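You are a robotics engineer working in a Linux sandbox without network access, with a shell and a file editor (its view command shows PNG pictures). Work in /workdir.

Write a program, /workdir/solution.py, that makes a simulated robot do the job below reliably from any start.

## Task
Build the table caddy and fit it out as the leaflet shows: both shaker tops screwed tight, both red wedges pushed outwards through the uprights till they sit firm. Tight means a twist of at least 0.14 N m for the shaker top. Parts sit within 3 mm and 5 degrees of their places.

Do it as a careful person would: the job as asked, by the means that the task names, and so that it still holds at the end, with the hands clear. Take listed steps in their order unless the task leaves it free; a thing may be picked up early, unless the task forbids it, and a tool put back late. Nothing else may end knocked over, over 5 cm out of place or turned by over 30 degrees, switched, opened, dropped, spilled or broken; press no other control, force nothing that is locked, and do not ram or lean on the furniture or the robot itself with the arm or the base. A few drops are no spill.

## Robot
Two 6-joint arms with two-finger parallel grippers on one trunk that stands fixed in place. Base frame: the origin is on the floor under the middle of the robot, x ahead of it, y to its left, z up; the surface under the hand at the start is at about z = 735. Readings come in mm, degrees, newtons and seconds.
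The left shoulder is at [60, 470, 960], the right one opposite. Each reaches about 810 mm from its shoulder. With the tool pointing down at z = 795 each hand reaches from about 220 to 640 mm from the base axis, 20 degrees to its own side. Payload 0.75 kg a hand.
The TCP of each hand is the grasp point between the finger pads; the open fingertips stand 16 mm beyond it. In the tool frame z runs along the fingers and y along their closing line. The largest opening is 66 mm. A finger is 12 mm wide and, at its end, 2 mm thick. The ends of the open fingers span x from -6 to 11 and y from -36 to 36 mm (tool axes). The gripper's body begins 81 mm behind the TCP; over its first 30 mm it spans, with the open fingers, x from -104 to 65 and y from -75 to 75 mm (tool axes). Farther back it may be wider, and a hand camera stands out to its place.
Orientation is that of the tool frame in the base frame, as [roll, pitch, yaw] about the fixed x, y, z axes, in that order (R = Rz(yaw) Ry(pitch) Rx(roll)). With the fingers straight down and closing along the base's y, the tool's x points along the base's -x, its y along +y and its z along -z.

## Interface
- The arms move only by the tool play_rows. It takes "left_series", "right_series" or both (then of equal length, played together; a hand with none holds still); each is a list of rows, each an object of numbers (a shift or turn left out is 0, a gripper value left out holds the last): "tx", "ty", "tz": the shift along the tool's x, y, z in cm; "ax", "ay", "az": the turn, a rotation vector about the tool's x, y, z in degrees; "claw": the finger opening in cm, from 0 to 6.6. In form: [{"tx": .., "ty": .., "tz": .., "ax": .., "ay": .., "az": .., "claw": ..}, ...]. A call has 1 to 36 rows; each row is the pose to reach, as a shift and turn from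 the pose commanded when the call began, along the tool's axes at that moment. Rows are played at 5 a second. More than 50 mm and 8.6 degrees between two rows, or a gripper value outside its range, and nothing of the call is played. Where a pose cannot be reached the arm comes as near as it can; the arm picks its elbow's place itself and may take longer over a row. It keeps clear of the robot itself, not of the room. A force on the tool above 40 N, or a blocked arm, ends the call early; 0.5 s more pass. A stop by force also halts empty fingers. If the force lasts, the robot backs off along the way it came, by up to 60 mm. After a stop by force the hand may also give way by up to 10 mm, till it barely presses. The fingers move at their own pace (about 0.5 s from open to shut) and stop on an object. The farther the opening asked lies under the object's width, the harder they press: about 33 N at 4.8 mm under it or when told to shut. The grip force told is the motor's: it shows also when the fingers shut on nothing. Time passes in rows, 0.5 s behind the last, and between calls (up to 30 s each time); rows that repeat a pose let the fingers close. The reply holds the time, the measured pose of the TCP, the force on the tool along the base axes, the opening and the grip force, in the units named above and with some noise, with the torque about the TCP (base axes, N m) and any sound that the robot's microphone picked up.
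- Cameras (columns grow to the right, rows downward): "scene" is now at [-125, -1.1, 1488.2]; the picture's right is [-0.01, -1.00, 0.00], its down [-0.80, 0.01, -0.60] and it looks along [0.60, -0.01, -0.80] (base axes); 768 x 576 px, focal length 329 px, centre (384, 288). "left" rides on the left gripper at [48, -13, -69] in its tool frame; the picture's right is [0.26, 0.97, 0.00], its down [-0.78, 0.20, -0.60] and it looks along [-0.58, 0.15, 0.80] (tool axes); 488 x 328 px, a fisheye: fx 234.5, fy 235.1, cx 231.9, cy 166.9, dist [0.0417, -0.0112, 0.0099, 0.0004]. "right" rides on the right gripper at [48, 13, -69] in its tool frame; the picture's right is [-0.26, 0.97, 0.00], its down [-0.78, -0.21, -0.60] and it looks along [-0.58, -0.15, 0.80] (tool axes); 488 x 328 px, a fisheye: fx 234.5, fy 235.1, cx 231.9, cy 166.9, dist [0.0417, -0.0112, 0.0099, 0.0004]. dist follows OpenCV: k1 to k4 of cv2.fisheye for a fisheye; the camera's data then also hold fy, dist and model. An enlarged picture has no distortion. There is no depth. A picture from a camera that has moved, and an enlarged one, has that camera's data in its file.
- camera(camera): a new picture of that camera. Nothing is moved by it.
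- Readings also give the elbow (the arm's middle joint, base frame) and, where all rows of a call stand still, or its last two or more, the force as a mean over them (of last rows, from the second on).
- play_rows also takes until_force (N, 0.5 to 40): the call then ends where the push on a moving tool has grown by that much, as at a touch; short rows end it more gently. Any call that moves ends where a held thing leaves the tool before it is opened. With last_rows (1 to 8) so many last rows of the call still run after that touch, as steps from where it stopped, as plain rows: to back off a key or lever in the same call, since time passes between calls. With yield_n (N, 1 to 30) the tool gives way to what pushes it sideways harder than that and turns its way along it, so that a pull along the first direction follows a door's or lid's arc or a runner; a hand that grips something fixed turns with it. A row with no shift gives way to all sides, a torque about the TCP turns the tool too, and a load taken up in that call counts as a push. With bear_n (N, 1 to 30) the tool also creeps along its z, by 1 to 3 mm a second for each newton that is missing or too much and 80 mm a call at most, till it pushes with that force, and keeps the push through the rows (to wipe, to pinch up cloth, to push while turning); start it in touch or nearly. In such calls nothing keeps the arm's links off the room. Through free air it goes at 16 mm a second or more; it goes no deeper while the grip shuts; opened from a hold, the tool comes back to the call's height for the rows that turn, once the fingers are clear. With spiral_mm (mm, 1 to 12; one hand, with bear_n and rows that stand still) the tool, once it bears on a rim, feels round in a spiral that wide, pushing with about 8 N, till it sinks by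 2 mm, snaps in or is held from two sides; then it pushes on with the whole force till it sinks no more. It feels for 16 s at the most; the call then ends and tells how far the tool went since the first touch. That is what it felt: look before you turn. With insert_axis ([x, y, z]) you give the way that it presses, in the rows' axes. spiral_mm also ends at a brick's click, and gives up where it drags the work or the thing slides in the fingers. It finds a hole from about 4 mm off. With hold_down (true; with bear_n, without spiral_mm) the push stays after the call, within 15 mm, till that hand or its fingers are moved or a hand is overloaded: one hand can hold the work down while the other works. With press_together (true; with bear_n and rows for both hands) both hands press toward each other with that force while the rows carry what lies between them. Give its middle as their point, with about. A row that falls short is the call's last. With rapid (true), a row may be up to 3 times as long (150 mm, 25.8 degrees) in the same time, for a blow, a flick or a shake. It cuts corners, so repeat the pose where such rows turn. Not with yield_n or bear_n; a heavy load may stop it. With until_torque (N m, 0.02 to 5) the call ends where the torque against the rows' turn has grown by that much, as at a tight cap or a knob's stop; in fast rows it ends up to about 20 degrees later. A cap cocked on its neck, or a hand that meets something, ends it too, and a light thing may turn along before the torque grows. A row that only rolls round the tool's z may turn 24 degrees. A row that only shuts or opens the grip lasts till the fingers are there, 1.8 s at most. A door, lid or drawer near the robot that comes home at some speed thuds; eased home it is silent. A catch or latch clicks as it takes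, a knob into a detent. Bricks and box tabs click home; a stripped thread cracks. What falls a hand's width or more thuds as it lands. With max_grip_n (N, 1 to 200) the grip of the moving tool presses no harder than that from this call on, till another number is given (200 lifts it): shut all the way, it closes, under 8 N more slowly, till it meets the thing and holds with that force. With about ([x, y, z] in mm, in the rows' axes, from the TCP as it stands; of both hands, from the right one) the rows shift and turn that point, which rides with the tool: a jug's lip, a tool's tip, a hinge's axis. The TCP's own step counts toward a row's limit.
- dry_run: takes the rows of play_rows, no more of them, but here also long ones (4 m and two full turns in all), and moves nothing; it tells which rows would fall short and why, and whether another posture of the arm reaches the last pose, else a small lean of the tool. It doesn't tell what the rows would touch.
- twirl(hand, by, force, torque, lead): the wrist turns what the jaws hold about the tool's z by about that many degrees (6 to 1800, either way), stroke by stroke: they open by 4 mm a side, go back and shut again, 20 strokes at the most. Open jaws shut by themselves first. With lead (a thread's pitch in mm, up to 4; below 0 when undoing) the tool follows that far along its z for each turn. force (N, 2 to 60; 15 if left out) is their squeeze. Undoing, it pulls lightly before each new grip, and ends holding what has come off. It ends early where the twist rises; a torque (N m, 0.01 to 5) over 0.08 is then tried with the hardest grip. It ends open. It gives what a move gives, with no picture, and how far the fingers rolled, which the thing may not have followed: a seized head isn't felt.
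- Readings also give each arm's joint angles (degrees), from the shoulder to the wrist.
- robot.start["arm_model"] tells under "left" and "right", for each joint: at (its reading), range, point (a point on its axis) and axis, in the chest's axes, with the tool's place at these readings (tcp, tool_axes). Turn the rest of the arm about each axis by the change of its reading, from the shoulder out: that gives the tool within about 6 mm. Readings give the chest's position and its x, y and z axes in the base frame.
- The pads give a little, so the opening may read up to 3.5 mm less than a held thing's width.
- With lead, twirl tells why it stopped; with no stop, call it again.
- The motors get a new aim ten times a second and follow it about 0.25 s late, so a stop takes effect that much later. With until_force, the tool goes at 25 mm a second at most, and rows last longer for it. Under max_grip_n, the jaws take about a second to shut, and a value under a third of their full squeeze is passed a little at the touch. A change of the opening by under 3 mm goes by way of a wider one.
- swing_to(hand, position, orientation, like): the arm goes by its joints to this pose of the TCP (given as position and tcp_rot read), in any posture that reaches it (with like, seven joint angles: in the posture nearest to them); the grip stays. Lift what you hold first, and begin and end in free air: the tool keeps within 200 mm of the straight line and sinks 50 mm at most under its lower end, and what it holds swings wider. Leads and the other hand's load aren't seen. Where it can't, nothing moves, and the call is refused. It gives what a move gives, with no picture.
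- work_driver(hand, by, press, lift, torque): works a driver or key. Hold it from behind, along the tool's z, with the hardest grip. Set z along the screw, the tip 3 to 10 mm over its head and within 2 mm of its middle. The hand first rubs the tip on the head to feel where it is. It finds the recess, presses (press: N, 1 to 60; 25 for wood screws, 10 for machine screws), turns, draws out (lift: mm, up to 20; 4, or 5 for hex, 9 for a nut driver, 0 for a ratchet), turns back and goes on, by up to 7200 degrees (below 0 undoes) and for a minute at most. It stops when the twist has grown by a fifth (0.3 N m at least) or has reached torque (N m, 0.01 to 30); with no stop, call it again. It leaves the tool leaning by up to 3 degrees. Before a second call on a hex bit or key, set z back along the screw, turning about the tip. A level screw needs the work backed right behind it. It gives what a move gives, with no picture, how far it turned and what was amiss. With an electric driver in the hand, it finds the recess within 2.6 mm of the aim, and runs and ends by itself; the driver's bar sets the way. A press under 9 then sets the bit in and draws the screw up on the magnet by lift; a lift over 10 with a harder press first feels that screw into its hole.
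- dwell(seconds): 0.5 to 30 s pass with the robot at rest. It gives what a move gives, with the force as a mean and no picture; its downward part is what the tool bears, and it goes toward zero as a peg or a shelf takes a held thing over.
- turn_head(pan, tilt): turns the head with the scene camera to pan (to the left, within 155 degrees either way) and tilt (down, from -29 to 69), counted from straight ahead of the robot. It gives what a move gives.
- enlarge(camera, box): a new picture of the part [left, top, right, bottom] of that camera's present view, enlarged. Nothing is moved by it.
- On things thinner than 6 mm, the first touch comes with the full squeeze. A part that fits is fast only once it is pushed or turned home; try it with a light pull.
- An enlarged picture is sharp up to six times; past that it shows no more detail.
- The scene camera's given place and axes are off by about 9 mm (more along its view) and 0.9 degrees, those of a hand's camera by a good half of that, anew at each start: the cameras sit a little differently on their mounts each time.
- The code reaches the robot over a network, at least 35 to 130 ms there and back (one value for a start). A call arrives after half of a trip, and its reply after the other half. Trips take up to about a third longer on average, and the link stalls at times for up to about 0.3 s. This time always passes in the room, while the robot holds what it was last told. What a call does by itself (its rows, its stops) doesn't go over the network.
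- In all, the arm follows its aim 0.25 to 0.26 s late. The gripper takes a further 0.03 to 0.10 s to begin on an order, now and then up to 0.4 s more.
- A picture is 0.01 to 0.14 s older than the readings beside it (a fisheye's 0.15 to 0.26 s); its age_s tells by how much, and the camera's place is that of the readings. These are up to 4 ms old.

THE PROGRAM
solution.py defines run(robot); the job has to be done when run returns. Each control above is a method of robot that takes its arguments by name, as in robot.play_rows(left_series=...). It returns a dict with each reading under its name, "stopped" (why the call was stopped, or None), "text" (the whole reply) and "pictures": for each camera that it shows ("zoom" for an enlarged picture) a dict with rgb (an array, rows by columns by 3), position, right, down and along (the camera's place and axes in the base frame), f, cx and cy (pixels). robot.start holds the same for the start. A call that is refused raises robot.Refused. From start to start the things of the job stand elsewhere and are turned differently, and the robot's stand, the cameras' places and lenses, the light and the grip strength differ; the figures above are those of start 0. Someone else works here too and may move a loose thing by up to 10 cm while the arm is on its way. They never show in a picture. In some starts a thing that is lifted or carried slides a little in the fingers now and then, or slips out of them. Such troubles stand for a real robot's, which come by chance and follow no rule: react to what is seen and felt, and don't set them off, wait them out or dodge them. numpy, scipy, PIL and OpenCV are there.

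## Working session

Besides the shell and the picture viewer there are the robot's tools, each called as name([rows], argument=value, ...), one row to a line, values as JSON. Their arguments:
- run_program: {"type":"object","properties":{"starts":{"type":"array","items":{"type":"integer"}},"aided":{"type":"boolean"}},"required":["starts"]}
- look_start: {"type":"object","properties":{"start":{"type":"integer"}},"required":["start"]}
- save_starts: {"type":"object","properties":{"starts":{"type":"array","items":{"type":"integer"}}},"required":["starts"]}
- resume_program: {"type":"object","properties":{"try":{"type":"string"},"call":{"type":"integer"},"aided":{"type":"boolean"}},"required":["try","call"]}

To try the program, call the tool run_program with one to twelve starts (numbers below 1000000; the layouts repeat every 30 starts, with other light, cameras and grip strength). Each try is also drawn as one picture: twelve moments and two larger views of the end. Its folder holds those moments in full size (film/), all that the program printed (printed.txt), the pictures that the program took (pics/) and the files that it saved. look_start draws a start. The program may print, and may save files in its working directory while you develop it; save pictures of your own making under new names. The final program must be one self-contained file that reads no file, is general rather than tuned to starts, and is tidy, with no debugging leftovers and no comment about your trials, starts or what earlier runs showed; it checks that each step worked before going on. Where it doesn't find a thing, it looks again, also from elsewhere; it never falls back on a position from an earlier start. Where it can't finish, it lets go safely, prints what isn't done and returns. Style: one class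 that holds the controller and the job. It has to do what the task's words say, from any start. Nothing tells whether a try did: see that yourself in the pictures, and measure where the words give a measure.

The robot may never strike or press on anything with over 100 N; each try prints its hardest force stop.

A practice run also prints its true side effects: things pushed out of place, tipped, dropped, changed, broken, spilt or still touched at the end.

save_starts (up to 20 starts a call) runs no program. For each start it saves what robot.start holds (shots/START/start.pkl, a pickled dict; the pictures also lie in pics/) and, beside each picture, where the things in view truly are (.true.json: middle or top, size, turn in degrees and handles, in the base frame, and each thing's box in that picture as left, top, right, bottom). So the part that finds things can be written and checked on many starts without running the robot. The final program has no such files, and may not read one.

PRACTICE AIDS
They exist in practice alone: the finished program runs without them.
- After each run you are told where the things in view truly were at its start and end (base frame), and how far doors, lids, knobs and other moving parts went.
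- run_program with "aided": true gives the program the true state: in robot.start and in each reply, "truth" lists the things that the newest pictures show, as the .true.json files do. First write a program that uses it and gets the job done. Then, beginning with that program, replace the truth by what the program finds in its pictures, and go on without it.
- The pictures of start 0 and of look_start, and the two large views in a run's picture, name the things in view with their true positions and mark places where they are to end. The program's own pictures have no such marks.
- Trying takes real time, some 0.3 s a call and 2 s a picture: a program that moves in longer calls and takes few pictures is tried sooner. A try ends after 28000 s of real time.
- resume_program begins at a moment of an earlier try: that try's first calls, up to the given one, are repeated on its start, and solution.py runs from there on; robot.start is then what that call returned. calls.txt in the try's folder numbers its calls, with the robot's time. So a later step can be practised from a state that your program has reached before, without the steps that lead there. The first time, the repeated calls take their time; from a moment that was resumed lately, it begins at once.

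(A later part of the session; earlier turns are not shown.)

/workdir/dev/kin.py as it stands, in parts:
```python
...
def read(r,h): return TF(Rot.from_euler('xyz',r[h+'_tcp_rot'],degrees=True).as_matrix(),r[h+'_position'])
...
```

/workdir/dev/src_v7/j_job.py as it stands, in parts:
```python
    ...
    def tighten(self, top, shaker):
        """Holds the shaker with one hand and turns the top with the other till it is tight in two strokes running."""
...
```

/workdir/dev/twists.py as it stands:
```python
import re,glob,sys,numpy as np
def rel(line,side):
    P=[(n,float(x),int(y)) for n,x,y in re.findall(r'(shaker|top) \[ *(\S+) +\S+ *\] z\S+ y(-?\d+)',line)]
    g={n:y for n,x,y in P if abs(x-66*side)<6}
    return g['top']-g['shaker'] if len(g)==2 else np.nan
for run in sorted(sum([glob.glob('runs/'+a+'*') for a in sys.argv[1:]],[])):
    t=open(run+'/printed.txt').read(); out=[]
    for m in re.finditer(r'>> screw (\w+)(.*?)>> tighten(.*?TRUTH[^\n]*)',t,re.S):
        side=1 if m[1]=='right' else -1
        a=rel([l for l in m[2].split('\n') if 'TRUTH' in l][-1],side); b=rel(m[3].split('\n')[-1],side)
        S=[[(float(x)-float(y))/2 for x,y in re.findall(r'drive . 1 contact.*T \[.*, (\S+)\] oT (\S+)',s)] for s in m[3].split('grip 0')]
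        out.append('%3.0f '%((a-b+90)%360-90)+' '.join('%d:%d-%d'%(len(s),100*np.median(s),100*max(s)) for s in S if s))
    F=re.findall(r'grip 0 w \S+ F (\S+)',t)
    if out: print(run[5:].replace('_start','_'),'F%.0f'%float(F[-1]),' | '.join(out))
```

```bash
cd /workdir && python3 - <<'E'
import re
for run,k in (('033_start26',1),('033_start12',0),('033_start21',1),('037_start59',0)):
    t=open(f'runs/{run}/printed.txt').read()
    m=list(re.finditer(r'>> tighten(.*?)>> re',t,re.S))[k]
    print(run)
    for l in m[1].split('\n'):
        if ' 1 contact' in l or 'grip' in l or '!!' in l: print('  ',re.sub(r'dq \[.*?\]','',l)[l.index(']')+3:150].replace('contact ','').replace('drive ',''))
E
```

```text
033_start26
    grip 0 w 39.9 F 33.1
    grip 0 w 40.3 F 33.2
    l 1 err [ 0.5 -1.   1.7 -0.1  0.5  1.8]  F [-6.9, 10.3, 0.5] T [-0.04, -0.21, 0.34] oT -0.19 w 40.3
    l 1 err [ 0.8 -1.1  1.8 -0.2  0.8  3.1]  F [-6.5, 9.3, 0.5] T [-0.11, -0.1, 0.55] oT -0.4 w 40.3
033_start12
    grip 0 w 39.8 F 26.5
    grip 0 w 41.1 F 27.1
    r 1 err [-0.2  0.3 -0.9  0.1 -0.3  0.3]  F [7.2, 9.1, -0.6] T [-0.15, 0.04, 0.14] oT -0.11 w 40.9
    r 1 err [-0.4  1.1 -0.7 -0.1  0.2  0.3]  F [7.2, 8.9, 0.7] T [-0.08, 0.19, 0.12] oT -0.08 w 40.6
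    r 1 err [-0.7  1.  -0.6  0.  -0.4  1.2]  F [6.1, 8.2, -0.3] T [-0.06, 0.13, 0.27] oT -0.21 w 40.5
    r 1 err [-0.3  0.9 -0.5  0.2 -0.8  1.8]  F [7.0, 7.7, 0.3] T [-0.16, 0.21, 0.46] oT -0.43 w 40.5
033_start21
    grip 0 w 39.5 F 32.4
    grip 0 w 40.3 F 33.3
    l 1 err [ 0.1  0.6 -0.1  0.1  0.4  1. ]  F [-7.1, 9.4, 1.3] T [0.1, -0.07, 0.18] oT -0.05 w 40.3
    l 1 err [ 0.1  0.7  0.1 -0.2  0.5  1. ]  F [-5.6, 7.7, 0.2] T [0.02, -0.15, 0.22] oT -0.1 w 40.3
    l 1 err [ 0.3  0.5  0.2 -0.3  0.5  1.5]  F [-6.6, 8.8, 1.1] T [0.1, -0.07, 0.26] oT -0.14 w 40.3
    l 1 err [0.7 0.3 0.3 0.  0.8 1.7]  F [-7.4, 10.3, 3.1] T [0.1, -0.07, 0.29] oT -0.17 w 40.3
    l 1 err [ 1.2  0.1  0.3 -0.   1.1  2.2]  F [-6.1, 10.1, 2.3] T [0.1, 0.01, 0.42] oT -0.32 w 40.3
037_start59
    grip 0 w 40.9 F 23.3
    grip 0 w 40.9 F 23.0
    r 1 err [-0.8  0.4  0.5  0.  -0.3  0.7]  F [5.6, 7.9, -2.5] T [-0.02, 0.13, 0.19] oT -0.06 w 40.9
    r 1 err [-1.   0.1  0.5  0.3 -0.6  0.7]  F [6.3, 7.0, -1.7] T [-0.14, 0.1, 0.22] oT -0.09 w 40.9
    r 1 err [-1.2 -0.   0.5  0.4 -0.6  0.7]  F [5.4, 8.0, -2.4] T [-0.1, 0.12, 0.26] oT -0.07 w 40.9
    r 1 err [-1.   0.   0.6  0.3 -0.6  0.8]  F [5.3, 7.0, -1.1] T [-0.16, 0.11, 0.29] oT -0.12 w 40.9
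    r 1 err [-0.8  0.1  0.6  0.  -0.4  0.9]  F [4.9, 6.0, -1.4] T [-0.1, 0.17, 0.25] oT -0.18 w 40.9
    r 1 err [-1.3  0.4  0.7  0.3 -0.6  0.6]  F [5.7, 6.4, -0.4] T [-0.05, 0.13, 0.22] oT -0.09 w 40.9
    r 1 err [-1.7  0.7  0.9  0.4 -0.5  1. ]  F [7.0, 7.9, -1.3] T [-0.07, 0.07, 0.25] oT -0.1 w 40.9
    r 1 err [-1.5  0.4  1.   0.2 -0.6  1.2]  F [4.3, 7.4, -1.5] T [-0.1, 0.22, 0.34] oT -0.16 w 40.9
    r 1 err [-1.   0.3  1.2  0.  -0.7  1.2]  F [3.1, 3.9, -1.0] T [-0.02, 0.12, 0.32] oT -0.23 w 40.9
    r 1 err [-0.2 -0.2  1.1  0.1 -0.7  1.4]  F [5.7, 4.4, -0.7] T [-0.11, 0.16, 0.33] oT -0.29 w 40.9
    grip 0 w 41.6 F 23.0
    r 1 err [-1.3 -0.1 -0.2  0.2 -0.5  1.4]  F [5.8, 5.3, -1.2] T [-0.19, 0.13, 0.4] oT -0.21 w 41.6
    r 1 err [-2.3  0.1 -0.2  0.1 -0.5  1.3]  F [6.0, 7.4, -1.7] T [-0.05, 0.14, 0.32] oT -0.17 w 41.6
    r 1 err [-2.3 -0.6 -0.1  0.1 -0.8  1.8]  F [4.8, 5.7, -1.8] T [0.0, 0.2, 0.46] oT -0.24 w 41.6
    r 1 err [-2.  -1.   0.1  0.3 -1.   1.9]  F [5.6, 5.7, -1.1] T [-0.08, 0.2, 0.48] oT -0.31 w 41.6
```

```bash
cd /workdir && cmp solution.py dev/final_v7.py
```

```text
(no output)
```

run_program(starts=[160,161,162,163,164,165,166,167,169,170,171,174])

```text
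start 160: the program ran to its end; ended at 1511 s after 918 calls; force stops 0; side effects: none; picture: runs/041_start160/film.png
truly, at the start (base frame, mm): caddy base middle [508.0, 21.0, 743.0], turned -87.0 degrees; pierced plate middle [515.0, 300.0, 755.0], turned -90.0 degrees; handle bar middle [318.0, -85.0, 742.0], turned -91.0 degrees; dark upright middle [570.0, -210.0, 852.0], turned -90.0 degrees; red wedge middle [638.0, -469.0, 743.0], turned -137.0 degrees; lacquered holder middle [342.0, 245.0, 794.0], turned 15.0 degrees; spice shaker middle [641.0, -169.0, 772.0], turned 91.0 degrees; dark upright middle [570.0, -290.0, 852.0], turned -90.0 degrees; red wedge middle [410.0, -171.0, 743.0], turned -112.0 degrees; lacquered holder middle [327.0, 378.0, 794.0], turned 117.0 degrees; spice shaker middle [762.0, -287.0, 772.0], turned 34.0 degrees; toothpick pot middle [623.0, -401.0, 766.0], turned 53.0 degrees; shaker top middle [426.0, -414.0, 743.0], turned 70.0 degrees; shaker top middle [409.0, -271.0, 743.0], turned -114.0 degrees
truly, at the end (base frame, mm): caddy base middle [405.0, -16.0, 743.0], turned -85.0 degrees; pierced plate middle [406.0, -15.0, 785.0], turned -85.0 degrees; handle bar middle [406.0, -15.0, 928.0], turned 95.0 degrees; dark upright middle [414.0, -123.0, 850.0], turned -85.0 degrees; red wedge middle [414.0, -116.0, 944.0], turned -85.0 degrees; lacquered holder middle [466.0, -56.0, 810.0], turned -175.0 degrees; spice shaker middle [344.0, 46.0, 788.0], turned -83.0 degrees; dark upright middle [396.0, 92.0, 850.0], turned -85.0 degrees; red wedge middle [397.0, 86.0, 943.0], turned 94.0 degrees; lacquered holder middle [459.0, 36.0, 810.0], turned -85.0 degrees; spice shaker middle [356.0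, -85.0, 788.0], turned 71.0 degrees; toothpick pot middle [350.0, -19.0, 782.0], turned 54.0 degrees; shaker top middle [356.0, -85.0, 823.0], turned -164.0 degrees; shaker top middle [344.0, 46.0, 823.0], turned -84.0 degrees
The caddy is built and fitted out.

start 161: the program ran to its end; ended at 2001 s after 1332 calls; force stops 0; side effects: none; picture: runs/041_start161/film.png
truly, at the start (base frame, mm): caddy base middle [572.0, -17.0, 743.0], turned -101.0 degrees; pierced plate middle [565.0, 300.0, 755.0], turned -90.0 degrees; handle bar middle [373.0, -8.0, 742.0], turned -87.0 degrees; dark upright middle [620.0, -210.0, 852.0], turned -90.0 degrees; red wedge middle [456.0, -253.0, 743.0], turned 170.0 degrees; lacquered holder middle [395.0, 202.0, 794.0], turned -62.0 degrees; spice shaker middle [460.0, -313.0, 772.0], turned -48.0 degrees; dark upright middle [620.0, -290.0, 852.0], turned -90.0 degrees; red wedge middle [531.0, -424.0, 743.0], turned -61.0 degrees; lacquered holder middle [388.0, 388.0, 794.0], turned -154.0 degrees; spice shaker middle [407.0, -197.0, 772.0], turned 100.0 degrees; toothpick pot middle [539.0, -266.0, 766.0], turned 166.0 degrees; shaker top middle [432.0, -521.0, 743.0], turned -110.0 degrees; shaker top middle [370.0, -268.0, 743.0], turned 169.0 degrees
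truly, at the end (base frame, mm): caddy base middle [410.0, -15.0, 743.0], turned -91.0 degrees; pierced plate middle [411.0, -16.0, 785.0], turned -91.0 degrees; handle bar middle [410.0, -15.0, 928.0], turned 89.0 degrees; dark upright middle [408.0, -123.0, 850.0], turned -91.0 degrees; red wedge middle [409.0, -118.0, 943.0], turned -91.0 degrees; lacquered holder middle [468.0, 30.0, 810.0], turned 89.0 degrees; spice shaker middle [354.0, -80.0, 788.0], turned 18.0 degrees; dark upright middle [413.0, 93.0, 850.0], turned -91.0 degrees; red wedge middle [413.0, 87.0, 943.0], turned 88.0 degrees; lacquered holder middle [466.0, -62.0, 810.0], turned 89.0 degrees; spice shaker middle [356.0, 52.0, 788.0], turned 151.0 degrees; toothpick pot middle [354.0, -14.0, 782.0], turned -96.0 degrees; shaker top middle [354.0, -80.0, 823.0], turned 141.0 degrees; shaker top middle [356.0, 52.0, 823.0], turned 131.0 degrees
right shaker top: the right hand missed its grasp
The caddy is built and fitted out.

start 162: the program ran to its end; ended at 1542 s after 952 calls; force stops 0; side effects: none; picture: runs/041_start162/film.png
truly, at the start (base frame, mm): caddy base middle [534.0, -25.0, 743.0], turned 8.0 degrees; pierced plate middle [515.0, 300.0, 755.0], turned -90.0 degrees; handle bar middle [318.0, 12.0, 742.0], turned -101.0 degrees; dark upright middle [570.0, -210.0, 852.0], turned -90.0 degrees; red wedge middle [449.0, -350.0, 743.0], turned 52.0 degrees; lacquered holder middle [344.0, 240.0, 794.0], turned -84.0 degrees; spice shaker middle [645.0, -482.0, 772.0], turned 39.0 degrees; dark upright middle [570.0, -290.0, 852.0], turned -90.0 degrees; red wedge middle [452.0, -534.0, 743.0], turned -52.0 degrees; lacquered holder middle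 [343.0, 402.0, 794.0], turned -42.0 degrees; spice shaker middle [731.0, -275.0, 772.0], turned 176.0 degrees; toothpick pot middle [394.0, -222.0, 766.0], turned -156.0 degrees; shaker top middle [312.0, -410.0, 743.0], turned -6.0 degrees; shaker top middle [677.0, -207.0, 743.0], turned 179.0 degrees
truly, at the end (base frame, mm): caddy base middle [404.0, -17.0, 743.0], turned 93.0 degrees; pierced plate middle [404.0, -16.0, 785.0], turned -88.0 degrees; handle bar middle [404.0, -17.0, 928.0], turned 93.0 degrees; dark upright middle [409.0, -124.0, 850.0], turned 93.0 degrees; red wedge middle [400.0, 85.0, 943.0], turned 92.0 degrees; lacquered holder middle [463.0, -58.0, 810.0], turned -88.0 degrees; spice shaker middle [345.0, 49.0, 788.0], turned -78.0 degrees; dark upright middle [399.0, 91.0, 850.0], turned -88.0 degrees; red wedge middle [409.0, -119.0, 943.0], turned -88.0 degrees; lacquered holder middle [459.0, 34.0, 810.0], turned 92.0 degrees; spice shaker middle [352.0, -83.0, 788.0], turned -32.0 degrees; toothpick pot middle [348.0, -17.0, 782.0], turned 163.0 degrees; shaker top middle [345.0, 49.0, 823.0], turned 56.0 degrees; shaker top middle [352.0, -83.0, 823.0], turned -21.0 degrees
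drawing the base near: the handle bar is not where it was
handle bar: the left arm stopped: stopped in row 15 (left hand): the held thing left the tool; the commanded pose is now the measured one
The caddy is built and fitted out.

start 163: the program ran to its end; ended at 1519 s after 960 calls; force stops 0; side effects: none; picture: runs/041_start163/film.png
truly, at the start (base frame, mm): caddy base middle [545.0, -50.0, 743.0], turned -90.0 degrees; pierced plate middle [515.0, 250.0, 755.0], turned -90.0 degrees; handle bar middle [369.0, -9.0, 742.0], turned -94.0 degrees; dark upright middle [570.0, -260.0, 852.0], turned -90.0 degrees; red wedge middle [516.0, -552.0, 743.0], turned 89.0 degrees; lacquered holder middle [349.0, 191.0, 794.0], turned 162.0 degrees; spice shaker middle [359.0, -353.0, 772.0], turned -173.0 degrees; dark upright middle [570.0, -340.0, 852.0], turned -90.0 degrees; red wedge middle [496.0, -453.0, 743.0], turned -137.0 degrees; lacquered holder middle [334.0, 392.0, 794.0], turned 177.0 degrees; spice shaker middle [444.0, -253.0, 772.0], turned -32.0 degrees; toothpick pot middle [651.0, -365.0, 766.0], turned 68.0 degrees; shaker top middle [335.0, -461.0, 743.0], turned 51.0 degrees; shaker top middle [337.0, -254.0, 743.0], turned 77.0 degrees
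truly, at the end (base frame, mm): caddy base middle [400.0, -20.0, 743.0], turned -89.0 degrees; pierced plate middle [401.0, -20.0, 785.0], turned -89.0 degrees; handle bar middle [400.0, -20.0, 928.0], turned -89.0 degrees; dark upright middle [402.0, -128.0, 850.0], turned -89.0 degrees; red wedge middle [402.0, -122.0, 943.0], turned -89.0 degrees; lacquered holder middle [458.0, -64.0, 810.0], turned -179.0 degrees; spice shaker middle [344.0, 46.0, 788.0], turned 156.0 degrees; dark upright middle [398.0, 87.0, 850.0], turned -89.0 degrees; red wedge middle [399.0, 81.0, 944.0], turned 91.0 degrees; lacquered holder middle [457.0, 28.0, 810.0], turned -179.0 degrees; spice shaker middle [346.0, -86.0, 788.0], turned -74.0 degrees; toothpick pot middle [345.0, -20.0, 782.0], turned 14.0 degrees; shaker top middle [346.0, -86.0, 823.0], turned 180.0 degrees; shaker top middle [344.0, 46.0, 823.0], turned -30.0 degrees
toothpick pot: the toothpick pot does not sit right
handle bar: the left arm stopped: stopped in row 10 (left hand): the held thing left the tool; the commanded pose is now the measured one
The caddy is built and fitted out.

start 164: the program ran to its end; ended at 1544 s after 962 calls; force stops 0; side effects: none; picture: runs/041_start164/film.png
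truly, at the start (base frame, mm): caddy base middle [523.0, 4.0, 743.0], turned -18.0 degrees; pierced plate middle [515.0, 300.0, 755.0], turned -90.0 degrees; handle bar middle [335.0, 0.0, 742.0], turned -90.0 degrees; dark upright middle [570.0, -210.0, 852.0], turned -90.0 degrees; red wedge middle [379.0, -194.0, 743.0], turned -169.0 degrees; lacquered holder middle [339.0, 261.0, 794.0], turned -125.0 degrees; spice shaker middle [276.0, 26.0, 772.0], turned 159.0 degrees; dark upright middle [570.0, -290.0, 852.0], turned -90.0 degrees; red wedge middle [466.0, -166.0, 743.0], turned -27.0 degrees; lacquered holder middle [342.0, 428.0, 794.0], turned -129.0 degrees; spice shaker middle [664.0, -488.0, 772.0], turned 89.0 degrees; toothpick pot middle [385.0, -314.0, 766.0], turned 74.0 degrees; shaker top middle [430.0, -470.0, 743.0], turned -43.0 degrees; shaker top middle [566.0, -436.0, 743.0], turned 78.0 degrees
truly, at the end (base frame, mm): caddy base middle [409.0, -20.0, 743.0], turned -85.0 degrees; pierced plate middle [410.0, -19.0, 785.0], turned -85.0 degrees; handle bar middle [409.0, -20.0, 928.0], turned 95.0 degrees; dark upright middle [418.0, -127.0, 850.0], turned -85.0 degrees; red wedge middle [418.0, -121.0, 944.0], turned -84.0 degrees; lacquered holder middle [470.0, -60.0, 810.0], turned -85.0 degrees; spice shaker middle [348.0, 42.0, 788.0], turned -19.0 degrees; dark upright middle [400.0, 88.0, 850.0], turned -85.0 degrees; red wedge middle [401.0, 82.0, 943.0], turned 94.0 degrees; lacquered holder middle [462.0, 32.0, 810.0], turned 5.0 degrees; spice shaker middle [360.0, -89.0, 788.0], turned 160.0 degrees; toothpick pot middle [353.0, -24.0, 782.0], turned 52.0 degrees; shaker top middle [348.0, 42.0, 823.0], turned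 -121.0 degrees; shaker top middle [360.0, -89.0, 823.0], turned -13.0 degrees
left shaker: the left shaker does not sit right
The caddy is built and fitted out.

start 165: the program ran to its end; ended at 1548 s after 937 calls; force stops 0; side effects: none; picture: runs/041_start165/film.png
truly, at the start (base frame, mm): caddy base middle [525.0, -14.0, 743.0], turned -88.0 degrees; pierced plate middle [515.0, 300.0, 755.0], turned -90.0 degrees; handle bar middle [342.0, 74.0, 742.0], turned 95.0 degrees; dark upright middle [570.0, -210.0, 852.0], turned -90.0 degrees; red wedge middle [326.0, -461.0, 743.0], turned 158.0 degrees; lacquered holder middle [351.0, 302.0, 794.0], turned -109.0 degrees; spice shaker middle [405.0, -270.0, 772.0], turned 49.0 degrees; dark upright middle [570.0, -290.0, 852.0], turned -90.0 degrees; red wedge middle [300.0, -313.0, 743.0], turned -60.0 degrees; lacquered holder middle [311.0, 439.0, 794.0], turned 170.0 degrees; spice shaker middle [748.0, -314.0, 772.0], turned 83.0 degrees; toothpick pot middle [478.0, -419.0, 766.0], turned 5.0 degrees; shaker top middle [496.0, -242.0, 743.0], turned 61.0 degrees; shaker top middle [357.0, -353.0, 743.0], turned 95.0 degrees
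truly, at the end (base frame, mm): caddy base middle [401.0, -17.0, 743.0], turned -85.0 degrees; pierced plate middle [400.0, -17.0, 785.0], turned -85.0 degrees; handle bar middle [401.0, -17.0, 928.0], turned 95.0 degrees; dark upright middle [409.0, -124.0, 850.0], turned -85.0 degrees; red wedge middle [392.0, 85.0, 943.0], turned 94.0 degrees; lacquered holder middle [454.0, 35.0, 810.0], turned -175.0 degrees; spice shaker middle [339.0, 45.0, 788.0], turned -83.0 degrees; dark upright middle [392.0, 90.0, 850.0], turned -85.0 degrees; red wedge middle [409.0, -118.0, 944.0], turned -86.0 degrees; lacquered holder middle [461.0, -57.0, 810.0], turned 5.0 degrees; spice shaker middle [349.0, -86.0, 788.0], turned -40.0 degrees; toothpick pot middle [344.0, -20.0, 782.0], turned -7.0 degrees; shaker top middle [349.0, -86.0, 823.0], turned -173.0 degrees; shaker top middle [339.0, 45.0, 823.0], turned 36.0 degrees
drawing the base near: the left arm stopped: stopped in row 11 (left hand): the held thing left the tool; the commanded pose is now the measured one
The caddy is built and fitted out.

start 166: the program ran to its end; ended at 1573 s after 987 calls; force stops 0; side effects: none; picture: runs/041_start166/film.png
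truly, at the start (base frame, mm): caddy base middle [519.0, -28.0, 743.0], turned -92.0 degrees; pierced plate middle [515.0, 300.0, 755.0], turned -90.0 degrees; handle bar middle [358.0, 6.0, 742.0], turned -82.0 degrees; dark upright middle [570.0, -210.0, 852.0], turned -90.0 degrees; red wedge middle [384.0, -355.0, 743.0], turned 24.0 degrees; lacquered holder middle [359.0, 263.0, 794.0], turned 97.0 degrees; spice shaker middle [410.0, -457.0, 772.0], turned 45.0 degrees; dark upright middle [570.0, -290.0, 852.0], turned -90.0 degrees; red wedge middle [287.0, -459.0, 743.0], turned -124.0 degrees; lacquered holder middle [325.0, 367.0, 794.0], turned -77.0 degrees; spice shaker middle [636.0, -219.0, 772.0], turned -60.0 degrees; toothpick pot middle [360.0, -275.0, 766.0], turned -125.0 degrees; shaker top middle [309.0, -199.0, 743.0], turned -172.0 degrees; shaker top middle [689.0, -326.0, 743.0], turned -115.0 degrees
truly, at the end (base frame, mm): caddy base middle [407.0, -16.0, 743.0], turned -83.0 degrees; pierced plate middle [408.0, -15.0, 785.0], turned -83.0 degrees; handle bar middle [407.0, -16.0, 928.0], turned -83.0 degrees; dark upright middle [420.0, -123.0, 850.0], turned -83.0 degrees; red wedge middle [419.0, -116.0, 944.0], turned -83.0 degrees; lacquered holder middle [469.0, -54.0, 810.0], turned 7.0 degrees; spice shaker middle [344.0, 44.0, 788.0], turned 43.0 degrees; dark upright middle [395.0, 91.0, 850.0], turned -83.0 degrees; red wedge middle [396.0, 85.0, 944.0], turned 97.0 degrees; lacquered holder middle [458.0, 37.0, 810.0], turned -173.0 degrees; spice shaker middle [361.0, -87.0, 788.0], turned -30.0 degrees; toothpick pot middle [352.0, -22.0, 782.0], turned -158.0 degrees; shaker top middle [344.0, 44.0, 823.0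], turned 176.0 degrees; shaker top middle [361.0, -87.0, 823.0], turned -99.0 degrees
left holder: the left arm stopped: stopped in row 10 (left hand): the held thing left the tool; the commanded pose is now the measured one
right shaker: the shaker can't be grasped
The caddy is built and fitted out.

start 167: the program ran to its end; ended at 1508 s after 879 calls; force stops 0; side effects: none; picture: runs/041_start167/film.png
truly, at the start (base frame, mm): caddy base middle [542.0, -45.0, 743.0], turned -84.0 degrees; pierced plate middle [565.0, 250.0, 755.0], turned -90.0 degrees; handle bar middle [366.0, -15.0, 742.0], turned -89.0 degrees; dark upright middle [620.0, -260.0, 852.0], turned -90.0 degrees; red wedge middle [411.0, -403.0, 743.0], turned 29.0 degrees; lacquered holder middle [382.0, 277.0, 794.0], turned -118.0 degrees; spice shaker middle [532.0, -274.0, 772.0], turned 142.0 degrees; dark upright middle [620.0, -340.0, 852.0], turned -90.0 degrees; red wedge middle [547.0, -212.0, 743.0], turned -165.0 degrees; lacquered holder middle [450.0, 461.0, 794.0], turned -64.0 degrees; spice shaker middle [530.0, -488.0, 772.0], turned -10.0 degrees; toothpick pot middle [547.0, -397.0, 766.0], turned -124.0 degrees; shaker top middle [445.0, -233.0, 743.0], turned 42.0 degrees; shaker top middle [420.0, -329.0, 743.0], turned 40.0 degrees
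truly, at the end (base frame, mm): caddy base middle [407.0, -23.0, 743.0], turned -91.0 degrees; pierced plate middle [408.0, -24.0, 785.0], turned -91.0 degrees; handle bar middle [407.0, -24.0, 928.0], turned 89.0 degrees; dark upright middle [406.0, -131.0, 850.0], turned -90.0 degrees; red wedge middle [409.0, 78.0, 944.0], turned 89.0 degrees; lacquered holder middle [465.0, 22.0, 810.0], turned -91.0 degrees; spice shaker middle [352.0, -89.0, 788.0], turned 77.0 degrees; dark upright middle [409.0, 84.0, 850.0], turned -91.0 degrees; red wedge middle [406.0, -126.0, 943.0], turned -90.0 degrees; lacquered holder middle [464.0, -70.0, 810.0], turned -91.0 degrees; spice shaker middle [353.0, 44.0, 788.0], turned -125.0 degrees; toothpick pot middle [351.0, -22.0, 782.0], turned -154.0 degrees; shaker top middle [353.0, 44.0, 823.0], turned -6.0 degrees; shaker top middle [352.0, -89.0, 823.0], turned 147.0 degrees
The caddy is built and fitted out.

start 169: the program ran to its end; ended at 1727 s after 1061 calls; force stops 0; side effects: none; picture: runs/041_start169/film.png
truly, at the start (base frame, mm): caddy base middle [477.0, 51.0, 743.0], turned -89.0 degrees; pierced plate middle [515.0, 350.0, 755.0], turned -90.0 degrees; handle bar middle [335.0, 50.0, 742.0], turned -90.0 degrees; dark upright middle [570.0, -160.0, 852.0], turned -90.0 degrees; red wedge middle [455.0, -261.0, 743.0], turned -12.0 degrees; lacquered holder middle [323.0, 277.0, 794.0], turned 169.0 degrees; spice shaker middle [439.0, -171.0, 772.0], turned 159.0 degrees; dark upright middle [570.0, -240.0, 852.0], turned -90.0 degrees; red wedge middle [309.0, -390.0, 743.0], turned -171.0 degrees; lacquered holder middle [322.0, 382.0, 794.0], turned -166.0 degrees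; spice shaker middle [555.0, -334.0, 772.0], turned 135.0 degrees; toothpick pot middle [437.0, -440.0, 766.0], turned -139.0 degrees; shaker top middle [277.0, -60.0, 743.0], turned 109.0 degrees; shaker top middle [320.0, -273.0, 743.0], turned 11.0 degrees
truly, at the end (base frame, mm): caddy base middle [397.0, -19.0, 743.0], turned -86.0 degrees; pierced plate middle [398.0, -18.0, 785.0], turned -86.0 degrees; handle bar middle [397.0, -18.0, 928.0], turned 94.0 degrees; dark upright middle [406.0, -126.0, 850.0], turned -86.0 degrees; red wedge middle [405.0, -119.0, 944.0], turned -85.0 degrees; lacquered holder middle [458.0, -60.0, 810.0], turned 4.0 degrees; spice shaker middle [337.0, 43.0, 788.0], turned 89.0 degrees; dark upright middle [389.0, 89.0, 850.0], turned -86.0 degrees; red wedge middle [390.0, 84.0, 943.0], turned 93.0 degrees; lacquered holder middle [451.0, 32.0, 810.0], turned -176.0 degrees; spice shaker middle [347.0, -88.0, 788.0], turned -125.0 degrees; toothpick pot middle [342.0, -22.0, 782.0], turned -9.0 degrees; shaker top middle [347.0, -88.0, 823.0], turned -40.0 degrees; shaker top middle [337.0, 43.0, 823.0], turned -41.0 degrees
left wedge: the left wedge does not go in
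The caddy is built and fitted out.

start 170: the program ran to its end; ended at 1473 s after 923 calls; force stops 0; side effects: none; picture: runs/041_start170/film.png
truly, at the start (base frame, mm): caddy base middle [543.0, -54.0, 743.0], turned -91.0 degrees; pierced plate middle [565.0, 250.0, 755.0], turned -90.0 degrees; handle bar middle [343.0, -43.0, 742.0], turned -88.0 degrees; dark upright middle [620.0, -260.0, 852.0], turned -90.0 degrees; red wedge middle [489.0, -323.0, 743.0], turned 73.0 degrees; lacquered holder middle [379.0, 159.0, 794.0], turned 129.0 degrees; spice shaker middle [448.0, -485.0, 772.0], turned 131.0 degrees; dark upright middle [620.0, -340.0, 852.0], turned -90.0 degrees; red wedge middle [421.0, -327.0, 743.0], turned -4.0 degrees; lacquered holder middle [421.0, 432.0, 794.0], turned 2.0 degrees; spice shaker middle [348.0, -475.0, 772.0], turned 149.0 degrees; toothpick pot middle [714.0, -409.0, 766.0], turned -99.0 degrees; shaker top middle [391.0, -262.0, 743.0], turned -129.0 degrees; shaker top middle [640.0, -457.0, 743.0], turned 89.0 degrees
truly, at the end (base frame, mm): caddy base middle [411.0, -26.0, 743.0], turned -91.0 degrees; pierced plate middle [411.0, -25.0, 785.0], turned -90.0 degrees; handle bar middle [411.0, -25.0, 928.0], turned -91.0 degrees; dark upright middle [410.0, -134.0, 850.0], turned -90.0 degrees; red wedge middle [412.0, 77.0, 943.0], turned 89.0 degrees; lacquered holder middle [467.0, 20.0, 810.0], turned 0.0 degrees; spice shaker middle [354.0, -91.0, 788.0], turned -65.0 degrees; dark upright middle [412.0, 82.0, 850.0], turned -91.0 degrees; red wedge middle [409.0, -128.0, 943.0], turned -91.0 degrees; lacquered holder middle [467.0, -72.0, 810.0], turned 180.0 degrees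; spice shaker middle [355.0, 42.0, 788.0], turned 136.0 degrees; toothpick pot middle [354.0, -24.0, 782.0], turned -157.0 degrees; shaker top middle [355.0, 42.0, 823.0], turned -15.0 degrees; shaker top middle [354.0, -91.0, 823.0], turned 135.0 degrees
The caddy is built and fitted out.

start 171: the program ran to its end; ended at 1512 s after 952 calls; force stops 0; side effects: none; picture: runs/041_start171/film.png
truly, at the start (base frame, mm): caddy base middle [565.0, -30.0, 743.0], turned -86.0 degrees; pierced plate middle [565.0, 250.0, 755.0], turned -90.0 degrees; handle bar middle [395.0, -77.0, 742.0], turned -93.0 degrees; dark upright middle [620.0, -260.0, 852.0], turned -90.0 degrees; red wedge middle [629.0, -460.0, 743.0], turned -58.0 degrees; lacquered holder middle [393.0, 115.0, 794.0], turned 8.0 degrees; spice shaker middle [556.0, -471.0, 772.0], turned 7.0 degrees; dark upright middle [620.0, -340.0, 852.0], turned -90.0 degrees; red wedge middle [380.0, -288.0, 743.0], turned -47.0 degrees; lacquered holder middle [391.0, 364.0, 794.0], turned 106.0 degrees; spice shaker middle [403.0, -390.0, 772.0], turned -82.0 degrees; toothpick pot middle [589.0, -555.0, 766.0], turned -86.0 degrees; shaker top middle [699.0, -332.0, 743.0], turned -61.0 degrees; shaker top middle [411.0, -524.0, 743.0], turned 151.0 degrees
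truly, at the end (base frame, mm): caddy base middle [414.0, -24.0, 743.0], turned -92.0 degrees; pierced plate middle [415.0, -23.0, 785.0], turned -92.0 degrees; handle bar middle [414.0, -23.0, 928.0], turned 88.0 degrees; dark upright middle [411.0, -131.0, 850.0], turned -92.0 degrees; red wedge middle [418.0, 79.0, 943.0], turned 88.0 degrees; lacquered holder middle [472.0, 21.0, 810.0], turned -2.0 degrees; spice shaker middle [361.0, 45.0, 788.0], turned 127.0 degrees; dark upright middle [418.0, 85.0, 850.0], turned -92.0 degrees; red wedge middle [411.0, -125.0, 943.0], turned -92.0 degrees; lacquered holder middle [469.0, -71.0, 810.0], turned -92.0 degrees; spice shaker middle [356.0, -87.0, 788.0], turned 106.0 degrees; toothpick pot middle [358.0, -21.0, 782.0], turned -110.0 degrees; shaker top middle [356.0, -87.0, 823.0], turned 124.0 degrees; shaker top middle [361.0, 45.0, 823.0], turned 18.0 degrees
The caddy is built and fitted out.

start 174: the program ran to its end; ended at 1447 s after 909 calls; force stops 0; side effects: none; picture: runs/041_start174/film.png
truly, at the start (base frame, mm): caddy base middle [493.0, -116.0, 743.0], turned -92.0 degrees; pierced plate middle [515.0, 200.0, 755.0], turned -90.0 degrees; handle bar middle [330.0, -105.0, 742.0], turned -85.0 degrees; dark upright middle [570.0, -310.0, 852.0], turned -90.0 degrees; red wedge middle [549.0, -537.0, 743.0], turned 166.0 degrees; lacquered holder middle [339.0, 124.0, 794.0], turned -146.0 degrees; spice shaker middle [384.0, -405.0, 772.0], turned -48.0 degrees; dark upright middle [570.0, -390.0, 852.0], turned -90.0 degrees; red wedge middle [500.0, -318.0, 743.0], turned -95.0 degrees; lacquered holder middle [348.0, 366.0, 794.0], turned 40.0 degrees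; spice shaker middle [656.0, -254.0, 772.0], turned 80.0 degrees; toothpick pot middle [650.0, -471.0, 766.0], turned -145.0 degrees; shaker top middle [711.0, -380.0, 743.0], turned -104.0 degrees; shaker top middle [391.0, -317.0, 743.0], turned -85.0 degrees
truly, at the end (base frame, mm): caddy base middle [400.0, -71.0, 743.0], turned -91.0 degrees; pierced plate middle [401.0, -70.0, 785.0], turned -92.0 degrees; handle bar middle [400.0, -71.0, 928.0], turned -92.0 degrees; dark upright middle [403.0, 37.0, 850.0], turned -92.0 degrees; red wedge middle [397.0, -172.0, 944.0], turned -91.0 degrees; lacquered holder middle [459.0, -25.0, 810.0], turned 179.0 degrees; spice shaker middle [346.0, -2.0, 788.0], turned -156.0 degrees; dark upright middle [397.0, -178.0, 850.0], turned -92.0 degrees; red wedge middle [403.0, 31.0, 944.0], turned 89.0 degrees; lacquered holder middle [456.0, -117.0, 810.0], turned -1.0 degrees; spice shaker middle [343.0, -134.0, 788.0], turned -169.0 degrees; toothpick pot middle [344.0, -68.0, 782.0], turned -151.0 degrees; shaker top middle [343.0, -134.0, 823.0], turned -49.0 degrees; shaker top middle [346.0, -2.0, 823.0], turned -73.0 degrees
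The caddy is built and fitted out.
```

```bash
cd /workdir && cmp solution.py dev/final_v7.py && echo same && wc -l solution.py && ls runs | tail -14 && sed -n 1,60p dev/ends.py
```

```text
same
2343 solution.py
040_start151
040_start152
041_start160
041_start161
041_start162
041_start163
041_start164
041_start165
041_start166
041_start167
041_start169
041_start170
041_start171
041_start174
import numpy as np,sys
# per line: start, then x y of base plate bar up wedge holder shaker up wedge holder shaker pot (from the "truly at the end" listing)
N='base plate bar up wedge holder shaker up wedge holder shaker pot'.split()
W=dict(base=(0,0),plate=(0,0),bar=(0,0),up=(108,0),wedge=(100.5,0),holder=(46,57),shaker=(66,-56),pot=(0,-56))
for l in sys.stdin:
    v=list(map(float,l.split())); P=np.reshape(v[1:],(-1,2)); a,b=sorted([P[3],P[7]],key=lambda p:p[1]); u=(a-b)/np.linalg.norm(a-b); R=np.array([u,[-u[1],u[0]]])
    Q=(P-P[0])@R.T; out={}
    for n,q in zip(N[1:],Q[1:]):
        e=np.array([abs(q[0]),q[1]])-W[n]; out.setdefault(n,[]).append('%+.1f'%e[0] if n=='wedge' else '%.1f'%np.hypot(*e))
    print(int(v[0]),' '.join(k+' '+','.join(x) for k,x in out.items()))
```

```bash
cd /workdir && for d in runs/041_start*/; do echo "== $d"; cat $d/printed.txt | cut -c1-200 | head -30; ls $d; done 2>/dev/null | head -220
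```

```text
== runs/041_start160/
The caddy is built and fitted out.
calls.txt
film
film.png
pics
printed.txt
solution.py
== runs/041_start161/
right shaker top: the right hand missed its grasp
The caddy is built and fitted out.
calls.txt
film
film.png
pics
printed.txt
solution.py
== runs/041_start162/
drawing the base near: the handle bar is not where it was
handle bar: the left arm stopped: stopped in row 15 (left hand): the held thing left the tool; the commanded pose is now the measured one
The caddy is built and fitted out.
calls.txt
film
film.png
pics
printed.txt
solution.py
== runs/041_start163/
toothpick pot: the toothpick pot does not sit right
handle bar: the left arm stopped: stopped in row 10 (left hand): the held thing left the tool; the commanded pose is now the measured one
The caddy is built and fitted out.
calls.txt
film
film.png
pics
printed.txt
solution.py
== runs/041_start164/
left shaker: the left shaker does not sit right
The caddy is built and fitted out.
calls.txt
film
film.png
pics
printed.txt
solution.py
== runs/041_start165/
drawing the base near: the left arm stopped: stopped in row 11 (left hand): the held thing left the tool; the commanded pose is now the measured one
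The caddy is built and fitted out.
calls.txt
film
film.png
pics
printed.txt
solution.py
== runs/041_start166/
left holder: the left arm stopped: stopped in row 10 (left hand): the held thing left the tool; the commanded pose is now the measured one
right shaker: the shaker can't be grasped
The caddy is built and fitted out.
calls.txt
film
film.png
pics
printed.txt
solution.py
== runs/041_start167/
The caddy is built and fitted out.
calls.txt
film
film.png
pics
printed.txt
solution.py
== runs/041_start169/
left wedge: the left wedge does not go in
The caddy is built and fitted out.
calls.txt
film
film.png
pics
printed.txt
solution.py
== runs/041_start170/
The caddy is built and fitted out.
calls.txt
film
film.png
pics
printed.txt
solution.py
== runs/041_start171/
The caddy is built and fitted out.
calls.txt
film
film.png
pics
printed.txt
solution.py
== runs/041_start174/
The caddy is built and fitted out.
calls.txt
film
film.png
pics
printed.txt
solution.py
```

```bash
cd /workdir && ls runs/041_start161/film && cat mont.py && cat dev/pp.py
```

```text
00_0s.png
01_52s.png
02_113s.png
03_189s.png
04_295s.png
05_467s.png
06_714s.png
07_885s.png
08_1090s.png
09_1343s.png
10_1660s.png
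11_2001s.png
import sys,cv2,numpy as np
out=sys.argv[1]; cols=int(sys.argv[2]); sc=float(sys.argv[3]); fs=sys.argv[4:]
ims=[cv2.imread(f) for f in fs]
H=max(i.shape[0] for i in ims); W=max(i.shape[1] for i in ims)
o=[]
for f,i in zip(fs,ims):
    k=min(H/i.shape[0],W/i.shape[1])
    i=cv2.resize(i,None,fx=k*sc,fy=k*sc,interpolation=cv2.INTER_AREA if k*sc<1 else cv2.INTER_CUBIC)
    c=np.zeros((int(H*sc)+1,int(W*sc)+1,3),np.uint8); c[:i.shape[0],:i.shape[1]]=i
    cv2.putText(c,f.split('/')[-1][:-4],(3,14),0,0.5,(0,255,255),1)
    o.append(c)
while len(o)%cols: o.append(o[0]*0)
cv2.imwrite(out,np.vstack([np.hstack(o[r:r+cols]) for r in range(0,len(o),cols)]))
import glob,sys,subprocess
from PIL import Image
# pp.py run from to [step] [scale] [cols]: montage of the scene zooms of a run without harness
run,a,b=sys.argv[1],int(sys.argv[2]),int(sys.argv[3]); o=sys.argv[4:]+['1','0.3','6'][len(sys.argv)-4:]
P=sorted(glob.glob(f'/workdir/runs/{run}/pics/*_zoom.png'),key=lambda x:int(x.split('/')[-1].split('_')[0]))
C=[int(l.split()[0]) for l in open(f'/workdir/runs/{run}/calls.txt') if 'enlarge' in l]
L=[(c,p) for c,p in zip(C,P) if a<=c<=b and Image.open(p).size[0]==768][::int(o[0])]
print([c for c,_ in L]); subprocess.run(['python3','/workdir/mont.py','/workdir/pics/m.png',o[2],o[1]]+[p for _,p in L])
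```

```bash
cd /workdir && files=""; for s in 160 161 162 163 164 165 166 167 169 170 171 174; do f=$(ls runs/041_start$s/film/*.png | sort | tail -1); cp $f /tmp/end_$s.png; files="$files /tmp/end_$s.png"; done; python3 -c "
from PIL import Image
print(Image.open('/tmp/end_160.png').size, Image.open('/workdir/runs/041_start160/film.png').size)"; python3 mont.py pics/m.png 4 0.55 $files
```

```text
(640, 400) (1280, 1000)
```

View /workdir/pics/m.png

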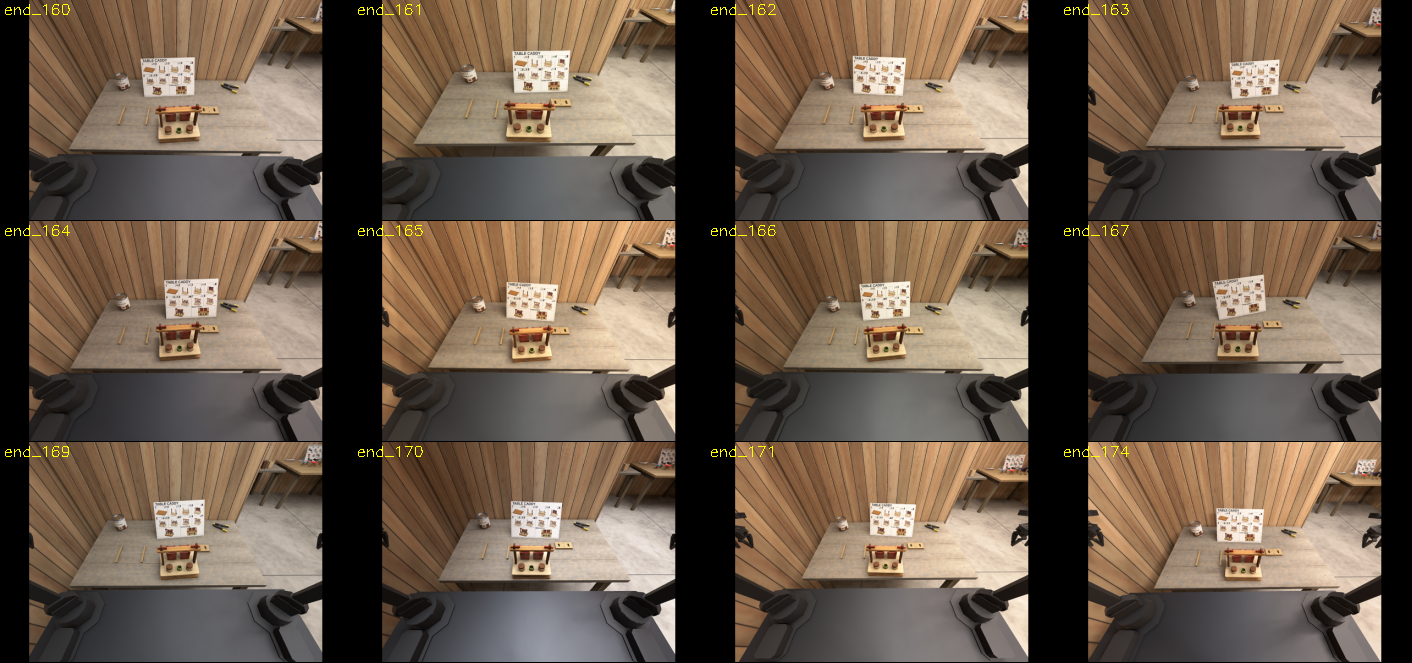

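```bash
cd /workdir && files=""; for s in 160 161 162 163 164 165 166 167 169 170 171 174; do f=$(ls runs/041_start$s/pics/*.png | sort -t/ -k4 -n | tail -12 | head -1); cp $f /tmp/z_$s.png; files="$files /tmp/z_$s.png"; done; python3 mont.py pics/m.png 4 0.5 $files
```

```text
(no output)
```

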